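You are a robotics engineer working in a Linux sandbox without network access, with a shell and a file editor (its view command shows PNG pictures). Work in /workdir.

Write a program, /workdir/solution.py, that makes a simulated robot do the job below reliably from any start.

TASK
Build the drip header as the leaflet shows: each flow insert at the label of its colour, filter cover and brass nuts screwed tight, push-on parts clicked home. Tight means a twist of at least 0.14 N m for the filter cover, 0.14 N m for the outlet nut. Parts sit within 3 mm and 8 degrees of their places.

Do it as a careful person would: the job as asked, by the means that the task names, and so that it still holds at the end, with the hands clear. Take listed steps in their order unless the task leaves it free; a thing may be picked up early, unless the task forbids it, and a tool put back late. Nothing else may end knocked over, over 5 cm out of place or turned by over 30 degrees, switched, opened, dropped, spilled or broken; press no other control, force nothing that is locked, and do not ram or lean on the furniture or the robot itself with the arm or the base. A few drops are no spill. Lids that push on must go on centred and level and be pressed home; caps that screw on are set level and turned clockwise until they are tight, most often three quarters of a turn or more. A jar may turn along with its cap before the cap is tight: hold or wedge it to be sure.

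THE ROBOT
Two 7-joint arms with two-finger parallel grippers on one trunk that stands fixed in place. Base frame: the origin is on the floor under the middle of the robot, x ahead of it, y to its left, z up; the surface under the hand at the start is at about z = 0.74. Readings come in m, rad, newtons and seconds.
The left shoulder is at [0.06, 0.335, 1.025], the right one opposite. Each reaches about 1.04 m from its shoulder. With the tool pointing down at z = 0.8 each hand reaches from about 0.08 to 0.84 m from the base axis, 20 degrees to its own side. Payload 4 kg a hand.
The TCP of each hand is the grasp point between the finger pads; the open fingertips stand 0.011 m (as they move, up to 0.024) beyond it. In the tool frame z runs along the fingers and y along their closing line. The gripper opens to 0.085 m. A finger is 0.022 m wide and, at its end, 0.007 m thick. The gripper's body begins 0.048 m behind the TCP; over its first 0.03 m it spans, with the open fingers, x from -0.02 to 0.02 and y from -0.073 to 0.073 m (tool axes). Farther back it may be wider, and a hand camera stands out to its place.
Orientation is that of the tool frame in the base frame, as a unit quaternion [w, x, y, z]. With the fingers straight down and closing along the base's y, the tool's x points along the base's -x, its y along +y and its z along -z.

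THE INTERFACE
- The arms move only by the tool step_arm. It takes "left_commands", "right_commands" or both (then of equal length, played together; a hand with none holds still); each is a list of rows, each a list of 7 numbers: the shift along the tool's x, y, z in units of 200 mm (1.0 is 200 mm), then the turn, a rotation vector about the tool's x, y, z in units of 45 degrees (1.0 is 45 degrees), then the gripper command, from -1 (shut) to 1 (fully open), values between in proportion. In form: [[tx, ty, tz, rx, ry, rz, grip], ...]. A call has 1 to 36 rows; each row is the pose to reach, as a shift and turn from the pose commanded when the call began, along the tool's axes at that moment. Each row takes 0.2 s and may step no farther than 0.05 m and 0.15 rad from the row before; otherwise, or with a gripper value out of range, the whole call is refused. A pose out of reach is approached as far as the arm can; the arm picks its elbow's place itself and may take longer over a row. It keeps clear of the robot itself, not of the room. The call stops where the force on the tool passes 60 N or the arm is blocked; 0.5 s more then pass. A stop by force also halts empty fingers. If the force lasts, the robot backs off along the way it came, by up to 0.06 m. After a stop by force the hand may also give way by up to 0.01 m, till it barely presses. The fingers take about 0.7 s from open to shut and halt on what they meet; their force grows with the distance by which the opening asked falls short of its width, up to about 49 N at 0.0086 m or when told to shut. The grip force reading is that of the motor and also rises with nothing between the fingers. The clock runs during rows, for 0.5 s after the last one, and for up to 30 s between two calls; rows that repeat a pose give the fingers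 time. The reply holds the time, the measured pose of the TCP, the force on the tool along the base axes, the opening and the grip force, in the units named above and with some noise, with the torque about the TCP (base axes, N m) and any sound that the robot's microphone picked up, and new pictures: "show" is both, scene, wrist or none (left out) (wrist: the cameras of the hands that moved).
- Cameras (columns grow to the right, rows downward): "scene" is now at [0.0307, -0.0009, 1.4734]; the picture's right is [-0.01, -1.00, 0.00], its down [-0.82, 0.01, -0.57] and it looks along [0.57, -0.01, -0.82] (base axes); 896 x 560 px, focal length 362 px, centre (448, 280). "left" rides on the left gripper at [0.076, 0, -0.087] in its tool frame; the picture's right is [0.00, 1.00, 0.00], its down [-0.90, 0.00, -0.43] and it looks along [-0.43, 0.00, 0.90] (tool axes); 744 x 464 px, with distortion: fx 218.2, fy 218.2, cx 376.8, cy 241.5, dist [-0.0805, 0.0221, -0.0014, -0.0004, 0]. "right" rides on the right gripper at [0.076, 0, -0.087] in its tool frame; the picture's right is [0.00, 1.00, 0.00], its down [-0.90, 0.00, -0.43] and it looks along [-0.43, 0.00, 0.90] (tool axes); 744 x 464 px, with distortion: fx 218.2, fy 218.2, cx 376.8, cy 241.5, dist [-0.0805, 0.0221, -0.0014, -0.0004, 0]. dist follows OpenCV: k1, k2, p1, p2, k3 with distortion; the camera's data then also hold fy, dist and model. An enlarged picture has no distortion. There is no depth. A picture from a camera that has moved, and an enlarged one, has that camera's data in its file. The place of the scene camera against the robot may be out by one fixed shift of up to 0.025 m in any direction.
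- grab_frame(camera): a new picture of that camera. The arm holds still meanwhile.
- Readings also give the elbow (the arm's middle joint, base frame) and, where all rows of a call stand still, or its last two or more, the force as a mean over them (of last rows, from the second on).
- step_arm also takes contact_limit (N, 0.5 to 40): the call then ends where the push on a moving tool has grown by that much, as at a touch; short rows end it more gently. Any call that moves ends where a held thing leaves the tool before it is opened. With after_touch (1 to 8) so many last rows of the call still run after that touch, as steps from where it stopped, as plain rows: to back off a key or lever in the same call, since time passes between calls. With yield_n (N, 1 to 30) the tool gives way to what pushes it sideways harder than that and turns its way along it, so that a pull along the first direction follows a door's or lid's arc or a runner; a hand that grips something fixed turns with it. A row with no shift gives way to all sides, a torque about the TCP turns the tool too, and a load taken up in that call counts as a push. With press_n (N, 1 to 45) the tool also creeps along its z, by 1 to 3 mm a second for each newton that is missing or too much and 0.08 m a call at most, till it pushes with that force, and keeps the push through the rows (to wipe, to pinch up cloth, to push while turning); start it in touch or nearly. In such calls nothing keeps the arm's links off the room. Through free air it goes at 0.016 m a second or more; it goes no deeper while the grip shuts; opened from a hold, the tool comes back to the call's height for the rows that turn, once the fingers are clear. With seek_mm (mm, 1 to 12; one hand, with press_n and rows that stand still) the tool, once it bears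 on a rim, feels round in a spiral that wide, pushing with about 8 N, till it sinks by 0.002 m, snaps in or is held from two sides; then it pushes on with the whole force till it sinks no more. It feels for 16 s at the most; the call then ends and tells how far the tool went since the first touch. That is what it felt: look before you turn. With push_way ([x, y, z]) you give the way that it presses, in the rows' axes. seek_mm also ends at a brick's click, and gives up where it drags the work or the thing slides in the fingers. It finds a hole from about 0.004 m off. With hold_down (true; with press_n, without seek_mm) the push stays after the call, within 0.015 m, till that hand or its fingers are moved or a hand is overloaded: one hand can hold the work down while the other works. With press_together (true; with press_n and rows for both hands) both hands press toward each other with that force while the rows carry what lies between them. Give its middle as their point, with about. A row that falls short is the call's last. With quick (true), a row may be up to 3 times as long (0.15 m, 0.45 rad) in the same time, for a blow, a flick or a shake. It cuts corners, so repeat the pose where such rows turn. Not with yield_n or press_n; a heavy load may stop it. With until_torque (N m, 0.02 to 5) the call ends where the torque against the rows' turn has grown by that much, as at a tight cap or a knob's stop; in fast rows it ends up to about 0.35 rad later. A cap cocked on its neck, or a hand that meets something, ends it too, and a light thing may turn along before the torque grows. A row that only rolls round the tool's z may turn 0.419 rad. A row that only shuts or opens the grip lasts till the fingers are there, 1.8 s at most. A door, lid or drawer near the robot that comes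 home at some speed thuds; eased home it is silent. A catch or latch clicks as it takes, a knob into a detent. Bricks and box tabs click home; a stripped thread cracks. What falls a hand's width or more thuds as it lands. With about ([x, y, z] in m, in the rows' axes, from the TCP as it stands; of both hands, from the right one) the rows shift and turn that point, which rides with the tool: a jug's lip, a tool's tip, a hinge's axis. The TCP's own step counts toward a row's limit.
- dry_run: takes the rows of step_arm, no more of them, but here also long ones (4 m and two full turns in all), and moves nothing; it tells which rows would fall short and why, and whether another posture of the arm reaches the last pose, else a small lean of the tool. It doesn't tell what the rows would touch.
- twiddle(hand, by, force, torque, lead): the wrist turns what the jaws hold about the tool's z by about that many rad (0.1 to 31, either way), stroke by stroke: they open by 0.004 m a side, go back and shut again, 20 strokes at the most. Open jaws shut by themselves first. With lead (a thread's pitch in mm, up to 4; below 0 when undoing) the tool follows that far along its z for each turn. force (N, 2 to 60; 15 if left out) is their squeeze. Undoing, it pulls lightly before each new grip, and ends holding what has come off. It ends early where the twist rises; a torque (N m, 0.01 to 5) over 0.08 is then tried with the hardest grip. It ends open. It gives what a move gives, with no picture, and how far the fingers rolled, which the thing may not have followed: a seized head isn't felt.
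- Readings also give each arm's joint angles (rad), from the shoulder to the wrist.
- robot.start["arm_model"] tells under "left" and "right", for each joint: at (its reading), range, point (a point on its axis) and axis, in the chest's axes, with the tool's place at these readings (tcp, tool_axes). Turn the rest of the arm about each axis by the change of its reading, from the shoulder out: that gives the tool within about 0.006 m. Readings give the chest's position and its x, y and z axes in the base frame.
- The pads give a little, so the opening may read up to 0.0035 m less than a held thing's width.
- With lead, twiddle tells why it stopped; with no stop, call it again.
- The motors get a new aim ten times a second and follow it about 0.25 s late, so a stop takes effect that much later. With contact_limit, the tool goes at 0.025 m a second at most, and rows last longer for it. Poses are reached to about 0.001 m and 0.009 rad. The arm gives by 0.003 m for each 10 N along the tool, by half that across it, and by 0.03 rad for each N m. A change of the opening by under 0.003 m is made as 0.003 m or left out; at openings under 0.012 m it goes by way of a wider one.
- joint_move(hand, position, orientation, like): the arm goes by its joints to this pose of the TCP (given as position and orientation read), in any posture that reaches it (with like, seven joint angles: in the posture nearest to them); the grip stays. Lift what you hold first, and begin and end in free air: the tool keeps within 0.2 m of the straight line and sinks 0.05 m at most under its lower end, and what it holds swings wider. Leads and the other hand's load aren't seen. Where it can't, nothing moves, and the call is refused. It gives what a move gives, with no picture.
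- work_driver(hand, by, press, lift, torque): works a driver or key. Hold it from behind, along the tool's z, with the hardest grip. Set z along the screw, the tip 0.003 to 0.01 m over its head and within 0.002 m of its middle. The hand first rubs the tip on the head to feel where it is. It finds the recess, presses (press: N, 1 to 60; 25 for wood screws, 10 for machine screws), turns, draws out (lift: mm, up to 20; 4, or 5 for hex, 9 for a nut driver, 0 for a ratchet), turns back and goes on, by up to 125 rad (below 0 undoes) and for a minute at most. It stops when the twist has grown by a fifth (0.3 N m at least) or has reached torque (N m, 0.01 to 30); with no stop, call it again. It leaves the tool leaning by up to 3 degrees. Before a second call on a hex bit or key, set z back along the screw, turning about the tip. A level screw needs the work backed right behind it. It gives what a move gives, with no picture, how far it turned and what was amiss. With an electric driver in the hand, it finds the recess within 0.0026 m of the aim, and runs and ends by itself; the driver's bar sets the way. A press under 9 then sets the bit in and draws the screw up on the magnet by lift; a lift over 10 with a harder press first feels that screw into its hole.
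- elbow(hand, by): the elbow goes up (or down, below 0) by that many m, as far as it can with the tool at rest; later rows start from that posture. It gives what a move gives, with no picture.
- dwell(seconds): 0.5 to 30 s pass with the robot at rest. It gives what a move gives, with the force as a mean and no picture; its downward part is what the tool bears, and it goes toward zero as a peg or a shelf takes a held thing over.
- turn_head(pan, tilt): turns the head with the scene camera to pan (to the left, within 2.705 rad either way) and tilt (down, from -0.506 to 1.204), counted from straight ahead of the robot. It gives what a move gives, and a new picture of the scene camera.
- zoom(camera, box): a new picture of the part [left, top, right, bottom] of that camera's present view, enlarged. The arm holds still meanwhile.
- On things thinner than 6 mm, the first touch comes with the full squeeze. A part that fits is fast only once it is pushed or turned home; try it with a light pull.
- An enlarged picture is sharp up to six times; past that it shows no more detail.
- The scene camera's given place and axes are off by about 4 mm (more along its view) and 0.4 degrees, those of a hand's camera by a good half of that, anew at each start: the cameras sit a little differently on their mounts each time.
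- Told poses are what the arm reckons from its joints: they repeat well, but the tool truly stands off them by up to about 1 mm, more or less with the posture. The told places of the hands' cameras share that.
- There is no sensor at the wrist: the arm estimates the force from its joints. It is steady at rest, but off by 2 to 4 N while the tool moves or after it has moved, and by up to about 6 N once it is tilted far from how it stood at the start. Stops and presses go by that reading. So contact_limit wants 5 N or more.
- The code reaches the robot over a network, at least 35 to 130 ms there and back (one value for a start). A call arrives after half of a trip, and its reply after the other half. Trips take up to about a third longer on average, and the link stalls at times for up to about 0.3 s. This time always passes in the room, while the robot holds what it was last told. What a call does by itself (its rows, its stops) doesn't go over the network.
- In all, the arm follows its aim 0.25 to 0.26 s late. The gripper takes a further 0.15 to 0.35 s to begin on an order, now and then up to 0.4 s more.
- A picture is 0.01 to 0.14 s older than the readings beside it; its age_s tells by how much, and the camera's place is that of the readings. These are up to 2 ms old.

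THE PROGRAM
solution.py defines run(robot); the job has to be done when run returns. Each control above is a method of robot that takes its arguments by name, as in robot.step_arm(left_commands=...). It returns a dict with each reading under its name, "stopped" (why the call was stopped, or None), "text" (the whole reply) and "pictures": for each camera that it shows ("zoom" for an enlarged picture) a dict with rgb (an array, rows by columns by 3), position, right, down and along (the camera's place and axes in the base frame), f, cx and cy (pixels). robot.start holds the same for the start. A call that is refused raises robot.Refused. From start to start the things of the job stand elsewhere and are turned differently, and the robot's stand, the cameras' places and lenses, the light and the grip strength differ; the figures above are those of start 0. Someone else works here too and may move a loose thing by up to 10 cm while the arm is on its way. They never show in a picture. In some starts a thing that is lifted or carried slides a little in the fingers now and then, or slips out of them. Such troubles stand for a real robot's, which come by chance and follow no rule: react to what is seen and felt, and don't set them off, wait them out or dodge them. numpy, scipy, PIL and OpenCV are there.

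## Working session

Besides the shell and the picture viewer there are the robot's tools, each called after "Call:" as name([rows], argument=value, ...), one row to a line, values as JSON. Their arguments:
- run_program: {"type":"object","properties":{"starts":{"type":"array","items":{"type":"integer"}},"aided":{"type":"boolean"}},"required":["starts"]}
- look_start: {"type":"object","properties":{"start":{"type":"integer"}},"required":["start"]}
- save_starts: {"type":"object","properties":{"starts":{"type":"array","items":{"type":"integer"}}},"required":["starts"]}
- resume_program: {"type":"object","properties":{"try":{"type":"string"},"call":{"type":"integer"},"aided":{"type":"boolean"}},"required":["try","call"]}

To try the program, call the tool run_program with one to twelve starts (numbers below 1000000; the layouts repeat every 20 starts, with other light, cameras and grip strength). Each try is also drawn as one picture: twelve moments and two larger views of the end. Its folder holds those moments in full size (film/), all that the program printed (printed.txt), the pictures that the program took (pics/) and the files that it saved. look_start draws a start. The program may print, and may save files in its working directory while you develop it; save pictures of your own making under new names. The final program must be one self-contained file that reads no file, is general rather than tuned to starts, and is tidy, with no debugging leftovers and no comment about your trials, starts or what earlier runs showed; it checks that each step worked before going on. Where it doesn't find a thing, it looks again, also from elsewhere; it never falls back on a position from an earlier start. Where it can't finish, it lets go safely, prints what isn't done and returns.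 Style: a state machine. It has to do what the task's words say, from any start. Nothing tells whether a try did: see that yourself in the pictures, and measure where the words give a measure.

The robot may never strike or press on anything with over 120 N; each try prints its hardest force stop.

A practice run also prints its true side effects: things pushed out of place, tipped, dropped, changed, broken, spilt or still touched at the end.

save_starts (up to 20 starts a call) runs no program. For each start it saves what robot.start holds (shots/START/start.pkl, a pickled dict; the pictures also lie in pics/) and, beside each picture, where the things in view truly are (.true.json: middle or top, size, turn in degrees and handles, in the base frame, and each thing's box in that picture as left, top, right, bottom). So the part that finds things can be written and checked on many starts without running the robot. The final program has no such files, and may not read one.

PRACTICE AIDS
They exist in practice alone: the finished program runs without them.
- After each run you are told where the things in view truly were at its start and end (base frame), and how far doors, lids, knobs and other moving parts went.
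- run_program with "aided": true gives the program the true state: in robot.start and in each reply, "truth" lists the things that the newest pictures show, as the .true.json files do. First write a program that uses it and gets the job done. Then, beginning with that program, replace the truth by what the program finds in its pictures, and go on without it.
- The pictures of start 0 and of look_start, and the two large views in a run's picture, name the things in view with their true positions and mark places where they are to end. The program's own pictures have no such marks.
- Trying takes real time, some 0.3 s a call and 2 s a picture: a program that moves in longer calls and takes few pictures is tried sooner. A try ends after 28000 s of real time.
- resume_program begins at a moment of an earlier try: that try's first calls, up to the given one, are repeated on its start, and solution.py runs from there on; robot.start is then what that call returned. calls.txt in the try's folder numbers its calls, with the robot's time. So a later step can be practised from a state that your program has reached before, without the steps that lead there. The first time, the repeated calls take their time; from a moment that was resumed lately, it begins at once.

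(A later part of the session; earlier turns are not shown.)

```bash
cd /workdir && sed -n 1081,1600p solution.py
```

```text
            front = local[local[:, 0] < local[:, 0].min() + 80.0]
            wall = Block((0, front[:, 1].min() - 10, 0), (60, front[:, 1].max() + 10, 320), WHITE)
            foot = frame @ spot(front[:, 0].min() - 6.0, 0, TABLE_Z / MM)
            self.leaflet = [Solid(wall, foot.turned(math.radians(20.0) * foot.axes[:, 1], foot.p), False)]

    # ------------------------------------------------------------ the loose things

    def _guesses(self, evidence, kind, pixels, things):
        """The likeliest ways, unlike each other, for a thing of this kind to explain a patch."""
        view, middle = evidence.view, pixels.mean(axis=0)
        ways = [(yaw, 0) for yaw in range(0, 180, 6)] if kind in RACKS else [
            (yaw, lean) for lean in kind.leans for yaw in (range(0, 360, 20) if lean % 180 else [0])]
        heights = [resting(kind, UP, *way, TABLE_Z).to_base(kind.middle)[2] for way in ways]
        frames = [resting(kind, view.on_level(middle, height), *way, TABLE_Z)
                  for way, height in zip(ways, heights)]
        results = evidence.slide([[Solid(kind.shape, frame)] for frame in frames],
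                                 0.03 if kind in RACKS else kind.height / 2.0 + 0.006)
        scores = np.array([score for score, _ in results])
        chosen, guesses = [], []
        for k in np.argsort(-scores):
            if scores[k] > 0.7 * scores.max() and all(angle(frames[k].z, frames[j].z) > 40 for j in chosen):
                chosen.append(k)
        for k in chosen[:4]:
            centre = frames[k].to_base(kind.middle)
            pixel = view.project(centre) + results[k][1]
            floors = {TABLE_Z, self.floor(view.on_level(pixel, centre[2] + 0.016), things)}
            for floor in [TABLE_Z] if kind in RACKS else floors:
                point = view.on_level(pixel, centre[2] + floor - TABLE_Z)
                guesses.append(Thing(kind, resting(kind, point, *ways[k], floor)))
        for rack in things if kind.leans and kind.shape.drums[0][2] < 7.0 * MM else ():
            for x in rack.kind.holes:
                peg = Thing(kind, Frame((rack.frame @ spot(x, 0)).raised(rack.kind.height - HOLE_DEPTH).p))
                if norm(view.project(peg.middle) - middle) < 0.02 * view.scale(peg.middle):
                    guesses.append(peg)
        return guesses

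    def _plausibility(self, thing, things):
        """How readily a thing comes to rest like this."""
        bearers = [Solid(BOARD, self.header), *(other.solid for other in things if other.kind in RACKS)]
        if thing.kind in RACKS:
            return 1.0
        lowest, skin = underside(thing.kind, thing.frame), thing.frame.to_base(thing.kind.shape.skin)
        pegged = thing.lean < 1.0 and TABLE_Z + 0.004 < lowest < TABLE_Z + 0.01
        odds = 1.0 if abs(thing.lean - thing.kind.leans[0]) < 25.0 else 0.86
        if not pegged and clearance(skin, bearers + self.fixed()) < -3.0 * MM:
            odds *= 0.7
        return odds * (0.9 if lowest > TABLE_Z + 0.01 else 1.0)

    def _best_of(self, guesses, view, evidence, things):
        """Fits rival guesses of one kind to the view; gives the best with its score."""
        others, rated = self.fixed() + solids_of(things), []
        for guess in guesses:
            found = trace_thing(guess, [view], others)
            area, share = evidence.support(guess.solids)
            if share > 0.3:
                rated.append((area * (0.4 + found) * self._plausibility(guess, things), guess))
        if not rated:
            return 0.0, None
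        score, best = max(rated, key=lambda entry: entry[0])
        best.sure = all(rival < 0.9 * score or angle(other.frame.z, best.frame.z) < 30.0
                        or (best.kind.even and angle(other.frame.z, best.frame.z) > 150.0)
                        for rival, other in rated)
        if best.kind.mark and not tell_ends(best, view, others):
            best.sure = False
        return score, best

    def _cases(self, view, evidence, kinds, things, earlier):
        """For each patch and kind of its colour: the best thing that explains it, with its score."""
        cases = []
        for colour in sorted({kind.colour for kind in kinds}):
            for area, pixels in evidence.patches(colour, 40.0 * MM * MM):
                rivals = []
                for kind in kinds:
                    face = 0.004 if kind in RACKS else kind.width * min(kind.width, kind.height)
                    if kind.colour == colour and 0.2 * face < area < 12.0 * face:
                        guesses = self._guesses(evidence, kind, pixels, things) + [
                            replace(thing) for thing in earlier if thing.kind is kind and
                            norm(pixels - evidence.view.project(thing.middle)).min() < 30.0]
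                        rivals += [(evidence.support(guess.solids)[0], guess) for guess in guesses]
                most = max([area for area, _ in rivals], default=0.0)
                for kind in kinds:
                    guesses = [guess for area, guess in rivals if guess.kind is kind and area > 0.5 * abs(most)]
                    cases.append(self._best_of(guesses, view, evidence, things))
        for thing in earlier:
            score, same = self._best_of([replace(thing)] * (thing.kind in kinds), view, evidence, things)
            if same:
                same.sure = same.sure and bool(thing.sure or thing.kind.mark)
                cases.append((0.97 * score, same))
        return sorted([case for case in cases if case[1]], key=lambda case: -case[0])

    def _well_shown(self, thing, view):
        """Whether a part is near the camera, in the picture and not much hidden."""
        return (thing.kind not in RACKS and norm(thing.middle - view.eye.p) < 0.26
                and view.shows(view.project(thing.frame.to_base(thing.kind.shape.skin)), 4.0).mean() > 0.9
                and self.hidden(thing, view.eye.p, view.hand) < 0.65)

    def on_seat(self, view, place):
        """The part whose turn it is, if a close view shows it standing at or a little above this place."""
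        thing = Thing(self.seat.kind, place, seen_in=view)
        others = self.fixed() + solids_of(other for other in self.things if not self.seated(other))
        found = trace_thing(thing, [view], others, 7.0 * MM, freedom([5.0 * MM * UP]))
        share = Evidence(view.coarse(thing.middle, 1.0 * MM), others).support(thing.solids)[1]
        return thing if found + share > (-0.25 if thing.kind.colour == GLASS else 0.4) else None

    def clear_seat(self):
        """Forgets a part that was taken to stand on the seat."""
        self.things = [thing for thing in self.things if not self.seated(thing)]

    def update(self, view, afresh=False):
        """Brings the things that the view shows up to date; gives the evidence that is left."""
        if self.seat and self._well_shown(Thing(self.seat.kind, self.place(self.seat)), view):
            self.clear_seat()
            self.things += filter(None, [self.on_seat(view, self.place(self.seat))])
        earlier = [thing for thing in self.things
                   if not self.seated(thing) and (afresh or self._well_shown(thing, view))]
        things = [thing for thing in self.things if thing not in earlier]
        evidence = Evidence(view.coarse(view.on_level(view.size / 2.0, TABLE_Z), 1.0 * MM),
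                            self.fixed() + solids_of(things), self.mat)

        def missing():
            return self.wanted() - Counter(thing.kind for thing in things)

        for racks in (True, False, False):
            kinds, count = [kind for kind in missing() if (kind in RACKS) == racks], len(things)
            for _, thing in self._cases(view, evidence, kinds, things, earlier):
                if missing()[thing.kind] and evidence.support(thing.solids)[1] > 0.3:
                    thing.seen_in = view
                    keep_ends(thing, earlier)
                    things.append(thing)
                    evidence.add(thing.solids)
            if not racks and len(things) == count:
                break
        for thing in earlier:
            if missing()[thing.kind] and evidence.hides(thing.solid) and not any(
                    norm(other.middle - thing.middle) < 0.012 for other in things):
                things.append(thing)
        self.things = things
        return evidence


# ---------------------------------------------------------------- the hand and the room that it needs

FULL_OPENING = 0.085
PAD_HALF_WIDTH, PAD_LENGTH = 0.011, 0.0375
FINGER_GAP = 4.0 * MM
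# Half width, inner and outer face, and back and front from the fingertip, of a finger's pieces (mm).
FINGER_PIECES = ((11, 0, 7, -38, 0), (11, 5, 14, -40, -6), (15, 2, 18, -48, -33),
                 (15, 2, 33, -60, -41), (19, -2, 40, -80, -58), (20, -8, 46, -104, -78))
BODY_BLOCKS = [Block(*corners, DARK) for corners in (
    ((-20, -42, -100), (20, 42, -46)),       # palm
    ((-40, -40, -260), (40, 40, -97)),       # wrist
    ((-65, -65, -370), (65, 65, -250)),      # wrist joint
    ((62, -18, -116), (91, 18, -79)),        # camera
    ((85, -18, -110), (102, 18, -86)),
    ((-56, -20, -116), (-32, 20, -78)),      # block opposite the camera
    ((35, -52, -162), (82, 52, -136)))]      # housing above the camera


def fingertip(opening):
    """How far beyond the TCP the fingertips stand; they swing on links of 57 mm."""
    swing = opening / 2.0 / 0.05715 - 0.094
    return 0.05715 * math.sqrt(1.0 - swing * swing) - 0.0324


def finger_blocks(opening, tip):
    """Blocks round the pads, fingers and links, in the tool frame; the two pads come first."""
    blocks = []
    for half, inner, outer, back, front in FINGER_PIECES:
        y0, y1 = opening / MM / 2.0 + inner, min(opening / MM / 2.0 + outer, 76.0)
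        z0, z1 = tip / MM + back, tip / MM + front
        blocks += [Block((-half, y0, z0), (half, y1, z1), DARK), Block((-half, -y1, z0), (half, -y0, z1), DARK)]
    return blocks


@lru_cache
def hand_points(width, gap=FINGER_GAP):
    """Points on the hand, open by this gap beside a thing of this width; the fingertips come first."""
    fingers = finger_blocks(min(width + 2.0 * gap, FULL_OPENING), fingertip(width))
    spacings = MM * np.array([5.6] * 2 + [7.5] * 2 + [12] * 4 + [22] * 4 + [14, 40, 70, 13, 13, 25, 30])
    margins = MM * np.array([0] * (len(fingers) + 1) + [6] * (len(BODY_BLOCKS) - 1))
    return np.vstack([box_points(block.low - margin, block.high + margin, spacing)
                      for block, spacing, margin in zip(fingers + BODY_BLOCKS, spacings, margins)])


class Terrain:
    """The height of all that stands on the table, on a millimetre grid."""
    CORNER, CELLS = np.array([0.1, -0.7]), np.array([1050, 1400])

    def __init__(self, solids):
        heights = np.full(self.CELLS, TABLE_Z, np.float32)
        for solid in solids:
            cells = self.cells(solid.corners)
            window = tuple(slice(low, high + 1) for low, high in zip(cells.min(axis=0), cells.max(axis=0)))
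            ground = self.places(window)
            origin = solid.ball[0] + 50.0 * UP
            rays = unit(ground.reshape(-1, 3) - origin)
            tops = origin[2] + rays[:, 2] * solid.cast(origin, rays)[0]
            heights[window] = np.maximum(heights[window], tops.reshape(ground.shape[:2]))
        self.maps = {0: heights}

    def cells(self, points):
        return np.clip(((points[..., :2] - self.CORNER) / MM + 0.5).astype(np.int32), 0, self.CELLS - 1)

    def places(self, window):
        xy = self.CORNER + MM * np.moveaxis(np.mgrid[window], 0, -1)
        return np.concatenate([xy, np.full_like(xy[..., :1], TABLE_Z)], axis=-1)

    def height(self, points, berth=0):
        """The greatest height within this many millimetres of each point."""
        if berth not in self.maps:
            shape = cv2.MORPH_ELLIPSE if berth < 8 else cv2.MORPH_RECT
            self.maps[berth] = cv2.dilate(self.maps[0], cv2.getStructuringElement(shape, (2 * berth + 1,) * 2))
        cells = self.cells(points)
        return self.maps[berth][cells[..., 0], cells[..., 1]]

    def headroom(self, p, axes, points, berth):
        """For each of these tool poses: how far the points that ride with it are above the terrain."""
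        rooms = [np.zeros(0)]
        for first in range(0, len(p), 100):
            placed = p[first:first + 100, None] + points @ axes[first:first + 100].transpose(0, 2, 1)
            rooms.append(np.min(placed[..., 2] - self.height(placed, berth), axis=1))
        return np.concatenate(rooms)

    def room(self, poses, points, berth):
        return self.headroom(np.array([pose.p for pose in poses]), np.array([pose.axes for pose in poses]),
                             points, berth)

    def free_spots(self, mat, wishes, shunned):
        """Open places on the mat, one near each of the wished ones and far from the shunned."""
        window = np.s_[0:self.CELLS[0]:5, 0:self.CELLS[1]:5]
        places = self.places(window)
        bare = (self.height(places, 3) < TABLE_Z + MM) & (within(mat, places) > 0.03)
        for point in shunned:
            bare &= norm(places - point) > 0.09
        room = 5.0 * MM * cv2.distanceTransform(bare.astype(np.uint8), cv2.DIST_L2, 5)
        spots = []
        for wish in wishes:
            merit = 3.0 * np.minimum(room, 0.075) - norm(places[..., :2] - wish[:2]) - (room < 0.04)
            best = places[np.unravel_index(np.argmax(merit), merit.shape)]
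            if all(norm(best - other) > 0.04 for other in spots):
                spots.append(best)
        return spots


# ---------------------------------------------------------------- the robot

ROW_SHIFT, ROW_TURN = 0.04, 7.5     # m and degrees
GIVE_WAY = 0.25 * MM                # for each newton from the side


class Link:
    """The robot's controls, with the latest readings and the sounds heard."""

    def __init__(self, robot):
        self.robot, self.last, self.sounds = robot, robot.start, []

    def call(self, control, **arguments):
        try:
            reply = getattr(self.robot, control)(**arguments)
        except self.robot.Refused as refusal:
            raise Trouble(f"{control} was refused: {refusal}") from refusal
        if "left_position" in reply:
            self.last = reply
        self.sounds += re.findall("snap|click|pop", str(reply.get("heard")))
        return reply

    def zoom(self, camera, left, top, width):
        """An enlarged picture of a part of the camera's view, this many pixels wide."""
        rows, columns = self.robot.start["pictures"][camera]["rgb"].shape[:2]
        height = round(width * rows / columns)
        left, top = int(np.clip(left, 0, columns - width)), int(np.clip(top, 0, rows - height))
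        return self.call("zoom", camera=camera, box=[left, top, left + width, top + height])["pictures"]["zoom"]


def between(start, end, shift=ROW_SHIFT, turning=ROW_TURN):
    """Poses on the straight way to the end, at most this far apart."""
    rotation = Rotation.from_matrix(end.axes @ start.axes.T).as_rotvec()
    count = int(max(norm(end.p - start.p) / shift, math.degrees(norm(rotation)) / turning)) + 1
    return [Frame(start.p + share * (end.p - start.p), turn(share * rotation) @ start.axes)
            for share in np.arange(1, count + 1) / count]


def askew(first, second):
    """The angle between the axes of two frames, in degrees."""
    return np.degrees(np.arccos(np.clip((np.sum(first * second, axis=(-1, -2)) - 1.0) / 2.0, -1.0, 1.0)))


class Arm:
    """Moves one arm, knows which poses suit it, and takes pictures with its camera."""

    def __init__(self, link, name):
        self.link, self.name, self.side = link, name, 1.0 if name == "left" else -1.0
        start = link.robot.start
        joints = np.array(start["arm_model"][name]["point"])
        self.shoulder = joints[1] + start["chest position"]
        self.upper, self.fore = norm(joints[3] - joints[1]), norm(joints[5] - joints[3])
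        self.hand = norm(start["arm_model"][name]["tcp"] - joints[5])
        self.offset = np.zeros(3)       # by how much the told places are off
        self.grip, self.aim = self.width, self.pose
        self.camera = Camera()
        self.lens = self.pose.inverse @ camera_frame(start["pictures"][name])
        self.parked = False

    def reading(self, what):
        return self.link.last[f"{self.name}_{what}"]

    @property
    def width(self):
        return self.reading("gripper_width")

    @property
    def force(self):
        return np.array(self.reading("force"))

    @property
    def pose(self):
        w, x, y, z = self.reading("orientation")
        return Frame(self.reading("position") - self.offset, Rotation.from_quat([x, y, z, w]).as_matrix())

    # ------------------------------------------------------------ what suits the arm

    def _posture(self, p, z):
        """With the elbow up: the wrist's place, the elbow's hinge and the forearm's direction."""
        wrist = p - self.hand * z
        reach, out = norm(wrist - self.shoulder), unit(wrist - self.shoulder)
        hinge = unit(np.cross(UP, out))
        along = (self.upper ** 2 - self.fore ** 2 + reach ** 2) / (2.0 * reach)
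        rise = np.sqrt(np.maximum(self.upper ** 2 - along ** 2, 0.0))
        return wrist, hinge, unit((reach - along)[..., None] * out - rise[..., None] * np.cross(out, hinge))

    def strain(self, p, axes):
        """How near the poses are to the arm's limits: up to 1 suits it well."""
        wrist, hinge, forearm = self._posture(p, axes[..., 2])
        reach, bend = norm(wrist - self.shoulder), angle(forearm, axes[..., 2])
        bend_axis = unit(np.cross(forearm, axes[..., 2]))
        return 1.0 + np.max([(reach - (self.upper + self.fore - 0.012)) / 0.06,
                             (0.33 - reach) / 0.15,
                             (bend - 102.0) / 60.0,
                             (28.0 - bend) / 60.0,
                             (angle(bend_axis, hinge) - 80.0) / 100.0,
                             (40.0 - angle(bend_axis, axes[..., 1])) / 120.0,
                             (0.25 - wrist[..., 0]) / 0.25,
                             (-self.side * bearing(wrist - self.shoulder) - 55.0) / 60.0,
                             (np.abs(wrist[..., 1]) - 0.58) / 0.25], axis=0)

    def most_strain(self, poses):
        return self.strain(np.array([pose.p for pose in poses]), np.array([pose.axes for pose in poses])).max()

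    def _polar(self, pose):
        """The wrist's distance and bearing from the shoulder, the tool's height, direction and roll."""
        wrist, _, forearm = self._posture(pose.p, pose.z)
        out, bend_axis = wrist - self.shoulder, unit(np.cross(forearm, pose.z))
        roll = math.atan2(-bend_axis @ pose.axes[:, 0], bend_axis @ pose.axes[:, 1]) % (2.0 * np.pi)
        return np.array([norm(out[:2]), bearing(out), pose.p[2],
                         *(pose.z @ Frame.level(UP, bearing(out)).axes), roll])

    def _from_polar(self, polar):
        z = unit(Frame.level(UP, polar[1]).axes @ polar[3:6])
        p = np.array([*(self.shoulder + polar[0] * heading(polar[1]) + self.hand * z)[:2], polar[2]])
        y = turn(-polar[6] * z) @ unit(np.cross(self._posture(p, z)[2], z))
        return Frame(p, np.column_stack([np.cross(y, z), y, z]))

    def _sweep(self, stations):
        """Close poses round the shoulder, which never wind the wrist past its stop."""
        poses = [self._from_polar(stations[0])]
        for start, end in zip(stations, stations[1:]):
            for share in np.linspace(0.0, 1.0, 161)[1:]:
                pose = self._from_polar(start + share * (end - start))
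                if share == 1.0 or norm(pose.p - poses[-1].p) > 0.022 or askew(pose.axes, poses[-1].axes) > 5.0:
                    poses.append(pose)
        return poses

    def route(self, goal, terrain, points):
        """Poses from here to the goal that keep the points that ride with the tool above the terrain."""
        first, last = self._polar(self.pose), self._polar(goal)
        drawn_in = [np.array([np.clip(end[0] - 0.08, 0.42, 0.6), *end[1:]]) for end in (first, last)]
        upright = [np.array([0.52, *end[1:3], 0.0, 0.0, -1.0, np.clip(end[6], 1.0, 5.3)]) for end in (first, last)]
        routes = []
        for via in ([], drawn_in, upright):
            poses = self._sweep([first, *via, last])
            lowest = np.array([pose.to_base(points)[:, 2].min() for pose in poses])
            lift = np.maximum(0.015 - terrain.room(poses, points, 15), TABLE_Z + 0.035 - lowest)
            heights = np.pad(np.array([pose.p[2] for pose in poses]) + np.maximum(lift, 0.0), 1, "edge")
            heights = np.max([heights[:-2], heights[1:-1], heights[2:]], axis=0)
            heights = np.minimum(np.maximum.accumulate(heights), np.maximum.accumulate(heights[::-1])[::-1])
            routes.append([pose.raised(height - pose.p[2]) for pose, height in zip(poses, heights)])
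            if self.most_strain(routes[-1]) < 1.12:
                return routes[-1]
        return min(routes, key=self.most_strain)

    # ------------------------------------------------------------ moving

    def send(self, poses, grips=None, **options):
        """One call with a row for each pose."""
        rows = [[*(self.aim.to_local(pose.p) / 0.2),
                 *(Rotation.from_matrix(self.aim.axes.T @ pose.axes).as_rotvec() / (np.pi / 4.0)),
                 float(np.clip(2.0 * grip / FULL_OPENING - 1.0, -1.0, 1.0))]
                for pose, grip in zip(poses, grips or [self.grip] * len(poses))]
        reply = self.link.call("step_arm", **{f"{self.name}_commands": rows}, **options)
        self.parked = False
        short = "out of reach" in reply["text"]
        self.aim = self.pose if short or reply["stopped"] or "press_n" in options else poses[-1]
        if short:
            raise Trouble(f"the {self.name} arm did not reach its pose")
        if "left the tool" in str(reply["stopped"]) and len(poses) > 1:
            raise Trouble(f"the part slipped out of the {self.name} hand")
        return reply

    def follow(self, poses):
        """Goes through the poses, in as many rows as it takes."""
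        rows = [row for start, end in zip([self.aim, *poses], poses) for row in between(start, end)]
        while rows:
            count = min(len(rows), 36)
            while askew(self.aim.axes, np.array([row.axes for row in rows[:count]])).max() > 165.0:
                count -= 1
            stopped = self.send(rows[:count])["stopped"]
            if stopped:
                raise Trouble(f"the {self.name} arm was stopped: {stopped}")
            rows = rows[count:]

    def go(self, goal, way=(), tolerance=0.3 * MM):
        """Goes along the way to the goal and takes out what error is left."""
        self.follow([*way, goal, goal])
        for _ in range(3):
            off, askew_by = norm(self.pose.p - goal.p), askew(self.pose.axes, goal.axes)
            if off < tolerance and askew_by < 0.3 + tolerance / MM / 4.0:
                break
            self.aim = self.pose
            self.follow([goal, goal])

    def travel(self, goal, terrain, points, tolerance=2.0 * MM):
        """Goes over the terrain to the goal."""
        way = self.route(goal, terrain, points)
        self.go(goal, [way[0], *way, way[-1]], tolerance)

    def feel(self, goal, limit=6.0):
        """Goes slowly toward the goal until the tool touches; tells whether it did."""
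        return bool(self.send(between(self.aim, goal, max(3.0 * MM, norm(goal.p - self.aim.p) / 30.0)),
                              contact_limit=limit)["stopped"])

    def press_down(self, force, aside=(0.0, 0.0, 0.0), **options):
        """Pushes straight down; tells whether the call was stopped."""
        return self.send([self.aim.shifted(aside)] * 8, press_n=force,
                         push_way=list(-self.aim.axes[2]), **options)["stopped"]

    def press_until_heard(self, idle_force):
        """Pushes harder and harder until there is a sound, giving way to any force from the side."""
        aside = np.zeros(3)
        for force in (20.0, 27.0, 27.0, 34.0, 34.0, 40.0, 40.0, 45.0, 45.0):
            if self.press_down(force, aside) or self.link.sounds:
                break
            aside = (self.force - idle_force) * [1.0, 1.0, 0.0] * GIVE_WAY
            aside /= max(norm(aside) / (1.5 * MM), 1.0)
        self.ease_off(idle_force)

    def ease_off(self, idle_force):
        """Takes back a push, which would otherwise stay in the commanded pose."""
        self.press_down(max(idle_force[2], 0.0) + 2.5)

        self.grip = opening
        self.send([self.aim])

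    @property
    def rest_pose(self):
        return tool_pose(np.array([0.34, 0.5 * self.side, 1.02]), 110.0 * self.side, 0.0)

    def unwind(self):
        """Goes by the joints to the rest pose, with the elbow up and the wrist in mid range."""
        x, y, z, w = Rotation.from_matrix(self.rest_pose.axes).as_quat()
        self.link.call("joint_move", hand=self.name, position=list(self.rest_pose.p),
                       orientation=[w, x, y, z], like=[-0.5, 0.1, 0.0, 1.6, 0.0, 1.4, 1.7])
        self.aim, self.parked = self.pose, True

    # ------------------------------------------------------------ looking

    def viewpoint(self, point, distance, spin, tilt):
        """The pose from which the camera sees the point well clear of the fingers."""
        axes = tool_pose(point, bearing(point - self.shoulder) + spin, tilt).axes
        return Frame(point - axes @ (self.lens.p + distance * leaning(180.0, 15.0)), axes)

    def look(self, point, breadth):
        """A view about this broad round the point."""
        picture = self.link.robot.start["pictures"][self.name]
        x, y, z = (self.pose @ self.lens).to_local(point)
        rows, columns = picture["rgb"].shape[:2]
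        width = int(np.clip(picture["f"] * breadth / z, columns / 5.0, columns / 1.7))
        zoomed = self.link.zoom(self.name, picture["cx"] + picture["f"] * x / z - width / 2.0,
                                picture["cy"] + picture["f"] * y / z - width * rows / columns / 2.0, width)
        hand = [Solid(block, self.pose, False)
                for block in finger_blocks(self.width, fingertip(self.width)) + BODY_BLOCKS[:1]]
        return View.of({**zoomed, "position": zoomed["position"] - self.offset}, self.camera, hand)


def tool_pose(p, yaw, tilt):
    """At no yaw the camera is toward the robot; a tilt lifts the camera's side."""
    return Frame.level(p, yaw) @ Frame(np.zeros(3), turn([0.0, math.radians(180.0 + tilt), 0.0]))


# ---------------------------------------------------------------- planning how to carry a part

SPINS = np.arange(0.0, 360.0, 15.0)
ROLLS = np.array([side + roll for side in (90.0, 270.0) for roll in (-30, -22, -15, -9, -4, 0, 4, 9, 15, 22, 30)])
SLANTS = (0, 10, 20, 30, 35, 40, 45, 50, 55, 70, 90, 110, 130, 145, 180)
BERTHS = ((1, 12.0), (2, 6.0), (4, 2.0), (7, 0.0))      # room beside the hand in mm, and its cost
CARRY_COST = 12.0


@dataclass(frozen=True, eq=False)
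class Holds:
    """Ways to hold a kind of part at one opening: its foot and axes in the tool frame, and a cost for each."""
    width: float
    p: np.ndarray
    axes: np.ndarray
    cost: np.ndarray

    def __getitem__(self, k):
        return Frame(self.p[k], self.axes[k])
```

```bash
cd /workdir && sed -n 1601,2000p solution.py
```

```text
def holds_along(kind, stretch):
    """Holds (foot, axes, cost) with the pads on this stretch of the part's wall."""
    tip, stations = fingertip(kind.width), MM * np.arange(stretch[0] + 0.25, stretch[1], 0.5)
    pad = np.array([[x, 0.0, z] for x in (-PAD_HALF_WIDTH, PAD_HALF_WIDTH) for z in (tip, tip - PAD_LENGTH)])
    points = hand_points(kind.width)
    palm = points[points[:, 2] < tip - PAD_LENGTH - 6.0 * MM]
    enough, holds = min(0.016, 0.9 * np.ptp(stations)), []
    for slant in sorted({sign * slant for slant in SLANTS for sign in (1, -1)} - {-180}):
        axes = turn([0.0, math.radians(180.0 - slant), 0.0])
        up, forward = axes[:, 2], axes[:, 0] * (1.0 if slant < 0 else -1.0)
        for bite in MM * np.array([4.5, 7.5, 11.0] if slant % 180 else [11.0]):
            good = []
            for low in np.arange(stations[-1], stations[0] - PAD_LENGTH, -2.5 * MM):
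                frame = Frame(forward * (np.max(pad @ forward) - bite) + up * (np.min(pad @ up) - low), axes)
                x, _, z = (frame.p + stations[:, None] * up).T
                depth = np.min([PAD_HALF_WIDTH - np.abs(x), tip - z, z - tip + PAD_LENGTH], axis=0)
                contact = 0.5 * MM * np.sum(np.clip(depth / (3.0 * MM), 0.0, 1.0))
                if contact > 0.3 * enough and clearance(palm, [Solid(kind.shape, frame)]) > 2.0 * MM:
                    good.append((frame.p, axes, 10.0 * max(1.0 - contact / enough, 0.0)
                                 + 8.0 * max(1.0 - depth.max() / 0.008, 0.0) ** 2))
            if abs(slant) > 90:
                good.reverse()
            holds += [(p, axes, cost + 0.08 * k) for k, (p, _, cost) in enumerate(good) if k < 6 or k % 4 == 3]
    return holds


@lru_cache
def side_holds(kind):
    holds = holds_along(kind, kind.hold)
    if kind.spare_hold:
        holds += [(p, axes, cost + CARRY_COST) for p, axes, cost in holds_along(kind, kind.spare_hold)]
    return Holds(kind.width, *map(np.array, zip(*holds)))


@lru_cache
def end_holds(kind):
    """Holds with one pad on each end of the part."""
    holds = [(np.array([off, -way * kind.height / 2.0, fingertip(kind.height) - bite]),
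              np.array([[0.0, -way, 0.0], [0.0, 0.0, way], [-1.0, 0.0, 0.0]]), (abs(off) - bite) / MM + 9.0)
             for way in (1.0, -1.0) for off in MM * np.array([0.0, 4.0, -4.0, 8.0, -8.0])
             for bite in MM * np.array([4.0, 9.0])]
    return Holds(kind.height, *map(np.array, zip(*holds)))


class Stand:
    """A way for a part to stand, with the cost of each arm, hold and spin round the part's axis there."""

    def __init__(self, holds, frame, terrain, arms, lift=0.04, slack=0.0):
        self.holds, spins = holds, SPINS if abs(frame.z[2]) > 0.8 else ROLLS
        spun = Frame.along(frame.p, frame.z).axes @ turn(np.radians(spins)[:, None] * UP)
        self.axes = spun[None] @ self.holds.axes.transpose(0, 2, 1)[:, None]
        self.p = frame.p - (self.axes @ self.holds.p[:, None, :, None])[..., 0]
        tilt, roll = angle(self.axes[..., 2], -UP), np.abs(angle(self.axes[..., 1], UP) - 90.0)
        strain = np.array([np.maximum(arm.strain(self.p, self.axes), arm.strain(self.p + lift * UP, self.axes))
                           for arm in arms])
        cost = np.full(tilt.shape, np.inf)
        left = np.nonzero((tilt < 58.0) & (roll < 32.0) & (strain.min(axis=0) <= 1.0))
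        points = hand_points(holds.width)
        for some, berth, price in [(points[::23], 1, np.inf), *((points, *entry) for entry in BERTHS)]:
            room = terrain.headroom(self.p[left], self.axes[left], some, berth) - slack
            left = tuple(index[room > 1.7 * MM] for index in left)
            cost[left] = np.minimum(cost[left], price + np.maximum(4.0 - room[room > 1.7 * MM] / MM, 0.0))
        self.cost = np.where(strain <= 1.0, cost + tilt / 25.0 + roll / 4.0 + 12.0 * np.maximum(strain - 0.8, 0.0),
                             np.inf)
        self.strokes = np.zeros(self.cost.shape)

    def pose(self, hold, spin):
        return Frame(self.p[hold, spin], self.axes[hold, spin])

    def leave_room_to_screw(self):
        """Prices each pose by the strokes that it takes to screw the part home from there."""
        worst, best = self.cost, np.full(self.cost.shape, np.inf)
        for count in range(1, 17):
            worst = np.maximum(worst, np.roll(self.cost, count, axis=-1))
            cost = worst + 60.0 / count if count >= 4 else np.full(worst.shape, np.inf)
            self.strokes[cost < best] = count * SPINS[1]
            best = np.minimum(best, cost)
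        self.cost = best

    @cached_property
    def least(self):
        """For each arm and hold: the cost at the best spin."""
        return self.cost.min(axis=2)

    def costs_to(self, other):
        """For each arm and hold: the cost of a carry from here to the other stand."""
        return CARRY_COST + self.holds.cost + self.least + other.least


@dataclass(eq=False)
class Carry:
    """One arm takes a thing and puts it at a goal: onto its seat, or down on the mat."""
    arm: Arm
    thing: Thing
    width: float        # the opening at which the fingers hold it
    held: Frame         # the thing in the tool frame
    take: Frame         # the tool where it takes the thing
    put: Frame          # the tool where it has put the thing
    seat: Seat = None
    stroke: float = 0.0


class Planner:
    """Finds the first carry of the cheapest way to bring a part to its seat."""

    def __init__(self, world, arms):
        self.world, self.arms = world, arms
        self.terrain = Terrain(world.solids())

    def _source(self, thing, holds):
        """The thing's stand; poses that are far from where the hands now are cost more."""
        stand = Stand(holds, thing.frame, Terrain(self.world.solids(without=thing)), self.arms)
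        for cost, arm in zip(stand.cost, self.arms):
            cost += (np.minimum(askew(stand.axes, arm.pose.axes) / 12.0, 2.5) + 1.5 * arm.parked
                     + 3.0 * np.sqrt(norm(stand.p - arm.pose.p)))
        return stand

    def _seat_stand(self, seat):
        world = self.world
        terrain = Terrain(world.fixed() + solids_of(thing for thing in world.things if not world.seated(thing)))
        stand = Stand(side_holds(seat.kind), world.place(seat), terrain, self.arms,
                      world.entry(seat) + 0.025, 2.5 * MM)
        stand.cost += angle(stand.axes[..., 2], -UP) / 12.0
        if seat.kind.joint == SCREW:
            stand.leave_room_to_screw()
        return stand

    def _stops(self, kind, holds, ways, shunned=()):
        """Stands on free spots of the mat, for these (yaw, lean)."""
        wishes = [self.world.header.p * [0.0, 0.5, 0.0] + [0.45, y, 0.0] for y in (0.0, -0.2, 0.2)]
        return [Stand(holds, resting(kind, place, yaw, lean, TABLE_Z), self.terrain, self.arms)
                for place in self.terrain.free_spots(self.world.mat, wishes, shunned) for yaw, lean in ways]

    def _best(self, sources, goals):
        """The cheapest carry from a source to a goal, each goal with the cost of what is then left."""
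        cost, thing, source, goal = min(
            ((source.costs_to(goal).min() + rest, thing, source, goal) for thing, source in sources
             for goal, rest in goals), key=lambda entry: entry[0], default=(np.inf, None, None, None))
        if cost == np.inf:
            return cost, None
        costs = source.costs_to(goal)
        side, hold = np.unravel_index(np.argmin(costs), costs.shape)
        first, last = np.argmin(source.cost[side, hold]), np.argmin(goal.cost[side, hold])
        return cost, Carry(self.arms[side], thing, source.holds.width, source.holds[hold],
                           source.pose(hold, first), goal.pose(hold, last), stroke=goal.strokes[side, hold, last])

    def carry_for(self, seat, things):
        """The next carry that brings one of the things nearer to the seat, or None."""
        kind, final = seat.kind, self._seat_stand(seat)
        sources = [(thing, self._source(thing, final.holds)) for thing in things]
        cost, carry = self._best(sources, [(final, 0.0)])
        if carry:
            carry.seat = seat
        least = np.min(final.least + final.holds.cost)
        left = {final: 0.0}     # for each stand: the cost of the rest of the way
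        for ways, carries in (([(0, 0)], 2), (lying(kind, 135, 180, 225), 2),
                              (lying(kind, 0, 45, 90, 112, 248, 270, 315), 4)):
            if cost < least + carries * (CARRY_COST + 4.0):
                break
            left.update({stop: np.inf for stop in self._stops(kind, final.holds, ways)})
            stops = [stop for stop in left if stop is not final]
            for stop in stops * 3:
                left[stop] = min(stop.costs_to(goal).min() + rest for goal, rest in left.items())
            other_cost, other = self._best(sources, [(stop, left[stop]) for stop in stops])
            if other_cost + 3.0 < cost:
                cost, carry = other_cost, other
        return carry

    def carry_out(self, thing, shunned=()):
        """A carry that takes a thing to an open place by its wall or else by its ends, or None."""
        kind = thing.kind
        ways = [(0, 0), *(lying(kind, 135, 225, 45, 315) if thing.lean > 30.0 else ())]
        for holds in (side_holds(kind), end_holds(kind)):
            stops = [(stop, 0.0) for stop in self._stops(kind, holds, ways, shunned)]
            carry = self._best([(thing, self._source(thing, holds))], stops)[1]
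            if carry:
                return carry
        return None

    def carry_to_free(self, seat, things):
        """A carry that takes one of the things out of a tight place, or another part away from it; or None."""
        def distance(other):
            return min(norm(other.middle - thing.middle) for thing in things)

        near = sorted((other for other in self.world.things
                       if other.kind.joint and other not in things and distance(other) < 0.12), key=distance)
        cleared = copy.copy(self.world)
        cleared.things = [other for other in self.world.things if other not in near]
        if near and not Planner(cleared, self.arms).carry_for(seat, things):
            near = []
        carries = (self.carry_out(thing, [thing.middle for thing in things]) for thing in things + near)
        return next(filter(None, carries), None)


def lying(kind, *yaws):
    """The ways (yaw, lean) for a part to lie on its side with its top toward these headings."""
    return [(yaw, min(kind.leans, key=lambda lean: abs(lean - 90.0))) for yaw in yaws]


# ---------------------------------------------------------------- the job

TRIES_PER_SEAT, STEPS_PER_SEAT = 8, 160
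# Twists that end a stroke, in N m. The reading is rough, so both lie well above the one that is asked for;
# the lesser is for fingers that slip round a part that has run down its thread.
TIGHT_TWIST, LEAST_TWIST = 0.6, 0.35


class State(Enum):
    SET_UP = auto()
    SURVEY = auto()
    SEARCH = auto()
    PLAN = auto()
    LOOK = auto()
    GRASP = auto()
    BRING = auto()
    SET_DOWN = auto()
    INSERT = auto()
    SCREW = auto()
    RELEASE = auto()
    PRESS = auto()
    INSPECT = auto()
    RECOVER = auto()
    REVIEW = auto()
    FINISH = auto()


class Job:
    """Builds the header. Each state is the method of its name, which gives the next state."""

    def __init__(self, robot):
        self.link = Link(robot)
        self.arms = [Arm(self.link, name) for name in HANDS]
        self.world, self.scene = World(), Camera()
        self.thing = None           # the part that is being worked on
        self.carry = None           # how it is to be carried
        self.holding = False
        self.view = None            # the close look that a hand has just taken
        self.looks = 0              # close looks since the last grasp
        self.popped = False         # something was heard to come off
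        self.tries, self.steps = Counter(), Counter()

    def run(self):
        state = State.SET_UP
        while state:
            self.steps[self.seat] += 1
            if self.steps[self.seat] > STEPS_PER_SEAT and state is State.PLAN:
                state = State.FINISH
            try:
                state = getattr(self, state.name.lower())()
            except TROUBLES as trouble:
                print(f"{state.name}: {trouble}")
                self.tries[self.seat] += 1
                state = State.RECOVER
            self.listen()

    @property
    def seat(self):
        return self.world.seat

    def listen(self):
        """Notes from the sounds whether the part whose turn it is has clicked home."""
        while self.link.sounds:
            sound = self.link.sounds.pop(0)
            self.popped |= sound == "pop"
            if self.seat:
                self.seat.fast = sound != "pop"

    # ------------------------------------------------------------ getting about

    def terrain(self):
        return Terrain(self.world.solids())

    def travel(self, arm, goal, tolerance=2.0 * MM):
        """Takes the hand, with what it holds, to the goal; the other one gets out of the way first."""
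        for other in self.arms:
            if other is not arm:
                self.park(other)
        points = hand_points(max(arm.width, arm.grip), 0.0)
        if self.holding:
            points = np.vstack([points, self.carry.held.to_base(self.thing.kind.shape.skin)])
        arm.travel(goal, self.terrain(), points, tolerance)

    def park(self, arm):
        if not arm.parked:
            arm.travel(arm.rest_pose, self.terrain(), hand_points(arm.width), 0.02)
            arm.parked = True

    def viewpoints(self, arm, point, distance):
        """Poses that suit the arm, are clear of everything and show the point."""
        poses = [arm.viewpoint(point, distance, spin, tilt)
                 for spin in range(45, 316, 15) for tilt in range(-30, 51, 10)]
        rooms = self.terrain().room(poses, hand_points(max(arm.width, arm.grip), 0.0), 15)
        return [pose for pose, room in zip(poses, rooms) if room > 0.015 and arm.most_strain([pose]) < 0.97]

    def look_from_best(self, arms, point, distance, merit, breadth=0.2):
        """Looks at the point from the pose whose camera place has the most merit, less the way there."""
        choices = [(merit((pose @ arm.lens).p) - askew(pose.axes, arm.pose.axes) / 900.0 - 0.2 * arm.parked,
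                    arm, pose) for arm in arms for pose in self.viewpoints(arm, point, distance)]
        if not choices:
            raise Trouble("there is no place to look from")
        _, arm, pose = max(choices, key=lambda choice: choice[0])
        self.travel(arm, pose)
        return arm.look(point, breadth)

    def scene_view(self):
        """The table in four enlarged pictures of the scene camera."""
        picture = self.link.robot.start["pictures"]["scene"]
        rows, columns = picture["rgb"].shape[:2]
        width = min(8 * round(0.094 * picture["f"]), columns // 16 * 8)
        height = width * rows // columns
        return View.of(joined([self.link.zoom("scene", columns // 2 - across_by, rows // 2 - up_by, width)
                               for across_by in (width, 0) for up_by in (height, 0)]), self.scene)

    # ------------------------------------------------------------ getting to know the table

    def set_up(self):
        world = self.world
        for arm in self.arms:
            arm.unwind()
        self.link.call("turn_head", pan=0.0, tilt=1.0 + 0.06 * (self.tries[None] % 3))
        view = self.scene_view()
        seen = world.find_header(view)
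        world.header = seen.raised(TABLE_Z - seen.p[2])
        self.scene.mount = self.scene.mount.shifted((world.header.p - seen.p) @ view.told.axes)
        world.find_surroundings(view)
        for arm in self.arms:
            found = self.calibrate(arm)
            if arm is self.arms[0]:
                found_level = found.raised(TABLE_Z - found.p[2])
                self.scene.mount = self.scene.mount.shifted((found_level.p - world.header.p) @ view.told.axes)
                world.header = found_level
            arm.offset = arm.offset + found.p - world.header.p
            arm.aim = arm.pose
        fit(world.body(), world.header, freedom(), [view], span=4.0 * MM, spacing=3.0 * MM,
            mount=freedom(0.01 * np.eye(3), 0.007 * np.eye(3)))
        world.find_surroundings(view)
        world.read_labels(view)
        return State.SURVEY

    def calibrate(self, arm):
        """Finds the header and the camera's error on its mount together, from views all round."""
        views, header = [], self.world.header
        for spin, tilt in ((180, 30), (120, 10), (60, 0), (55, -25), (240, 10), (300, 0), (305, -25)):
            choices = [(point, arm.viewpoint(point, 0.2, spin, tilt + more)) for back in (0.0, 0.04, 0.08)
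                       for more in (0, 10) for point in [header.to_base(np.array([-back, 0.05 * arm.side, 0.012]))]]
            for point, pose in choices:
                if arm.most_strain([pose]) < 1.0 and pose.p[2] > TABLE_Z + 0.11:
                    self.travel(arm, pose)
                    views.append(arm.look(point, 0.38))
                    break
        if len(views) < 3:
            raise Trouble(f"the {arm.name} hand cannot get a view of the header")
        frame = self.world.find_header(views[0], header)
        frame = frame.raised(TABLE_Z - frame.p[2])
        for span in MM * np.array([8.0, 2.0]):
            frame, found = fit(self.world.body(), frame, freedom(np.diag([0.01, 0.01, 0.003]), [0.03 * UP]), views,
                               span=span, spacing=3.0 * MM, mount=freedom(0.003 * np.eye(3), 0.005 * np.eye(3)))
        if found < 0.55:
            raise Trouble(f"the {arm.name} hand's views of the header do not agree")
        return frame

    def survey(self):
        for arm in self.arms:
            self.park(arm)
        self.view = None
        self.world.update(self.scene_view(), afresh=True)
        return State.PLAN

    def search(self):
        """Looks for a missing part with the hands' cameras, on and round the header first."""
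        places = [(50, 150), (50, 0), (50, -130), (170, 160), (170, -60), (0, 330), (0, -250),
                  *((x, y) for x in (-130, -280) for y in (0, 200, -200, 400))]
        for x, y in places:
            point = (self.world.header @ spot(x, y, 20)).p
            if any(self.viewpoints(arm, point, 0.28) for arm in self.arms):
                self.world.update(self.look_from_best(self.arms, point, 0.28,
                                                      lambda eye: 3.0 * unit(eye - point)[2], 0.4))
            if self.world.loose(self.seat.kind):
                return State.PLAN
        raise Trouble(f"the {self.seat.kind.name} was not found")

    # ------------------------------------------------------------ taking a part

    def plan(self):
        """Chooses the part, the hand and the next move for the seat whose turn it is."""
        seat = self.seat
        if not seat:
            return State.REVIEW
        things = self.world.loose(seat.kind)
        if not things:
            return State.SEARCH
        seated = [thing for thing in things if self.world.seated(thing)]
        if seated and not self.start_over():
            self.thing = seated[0]
            if seat.kind.joint == CLICK and (self.popped or not seat.fast):
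                return State.PRESS
            if seat.kind.joint == DROP or seat.fast:
                return State.INSPECT
        planner, things = Planner(self.world, self.arms), seated or things
        self.carry = planner.carry_for(seat, things)
```

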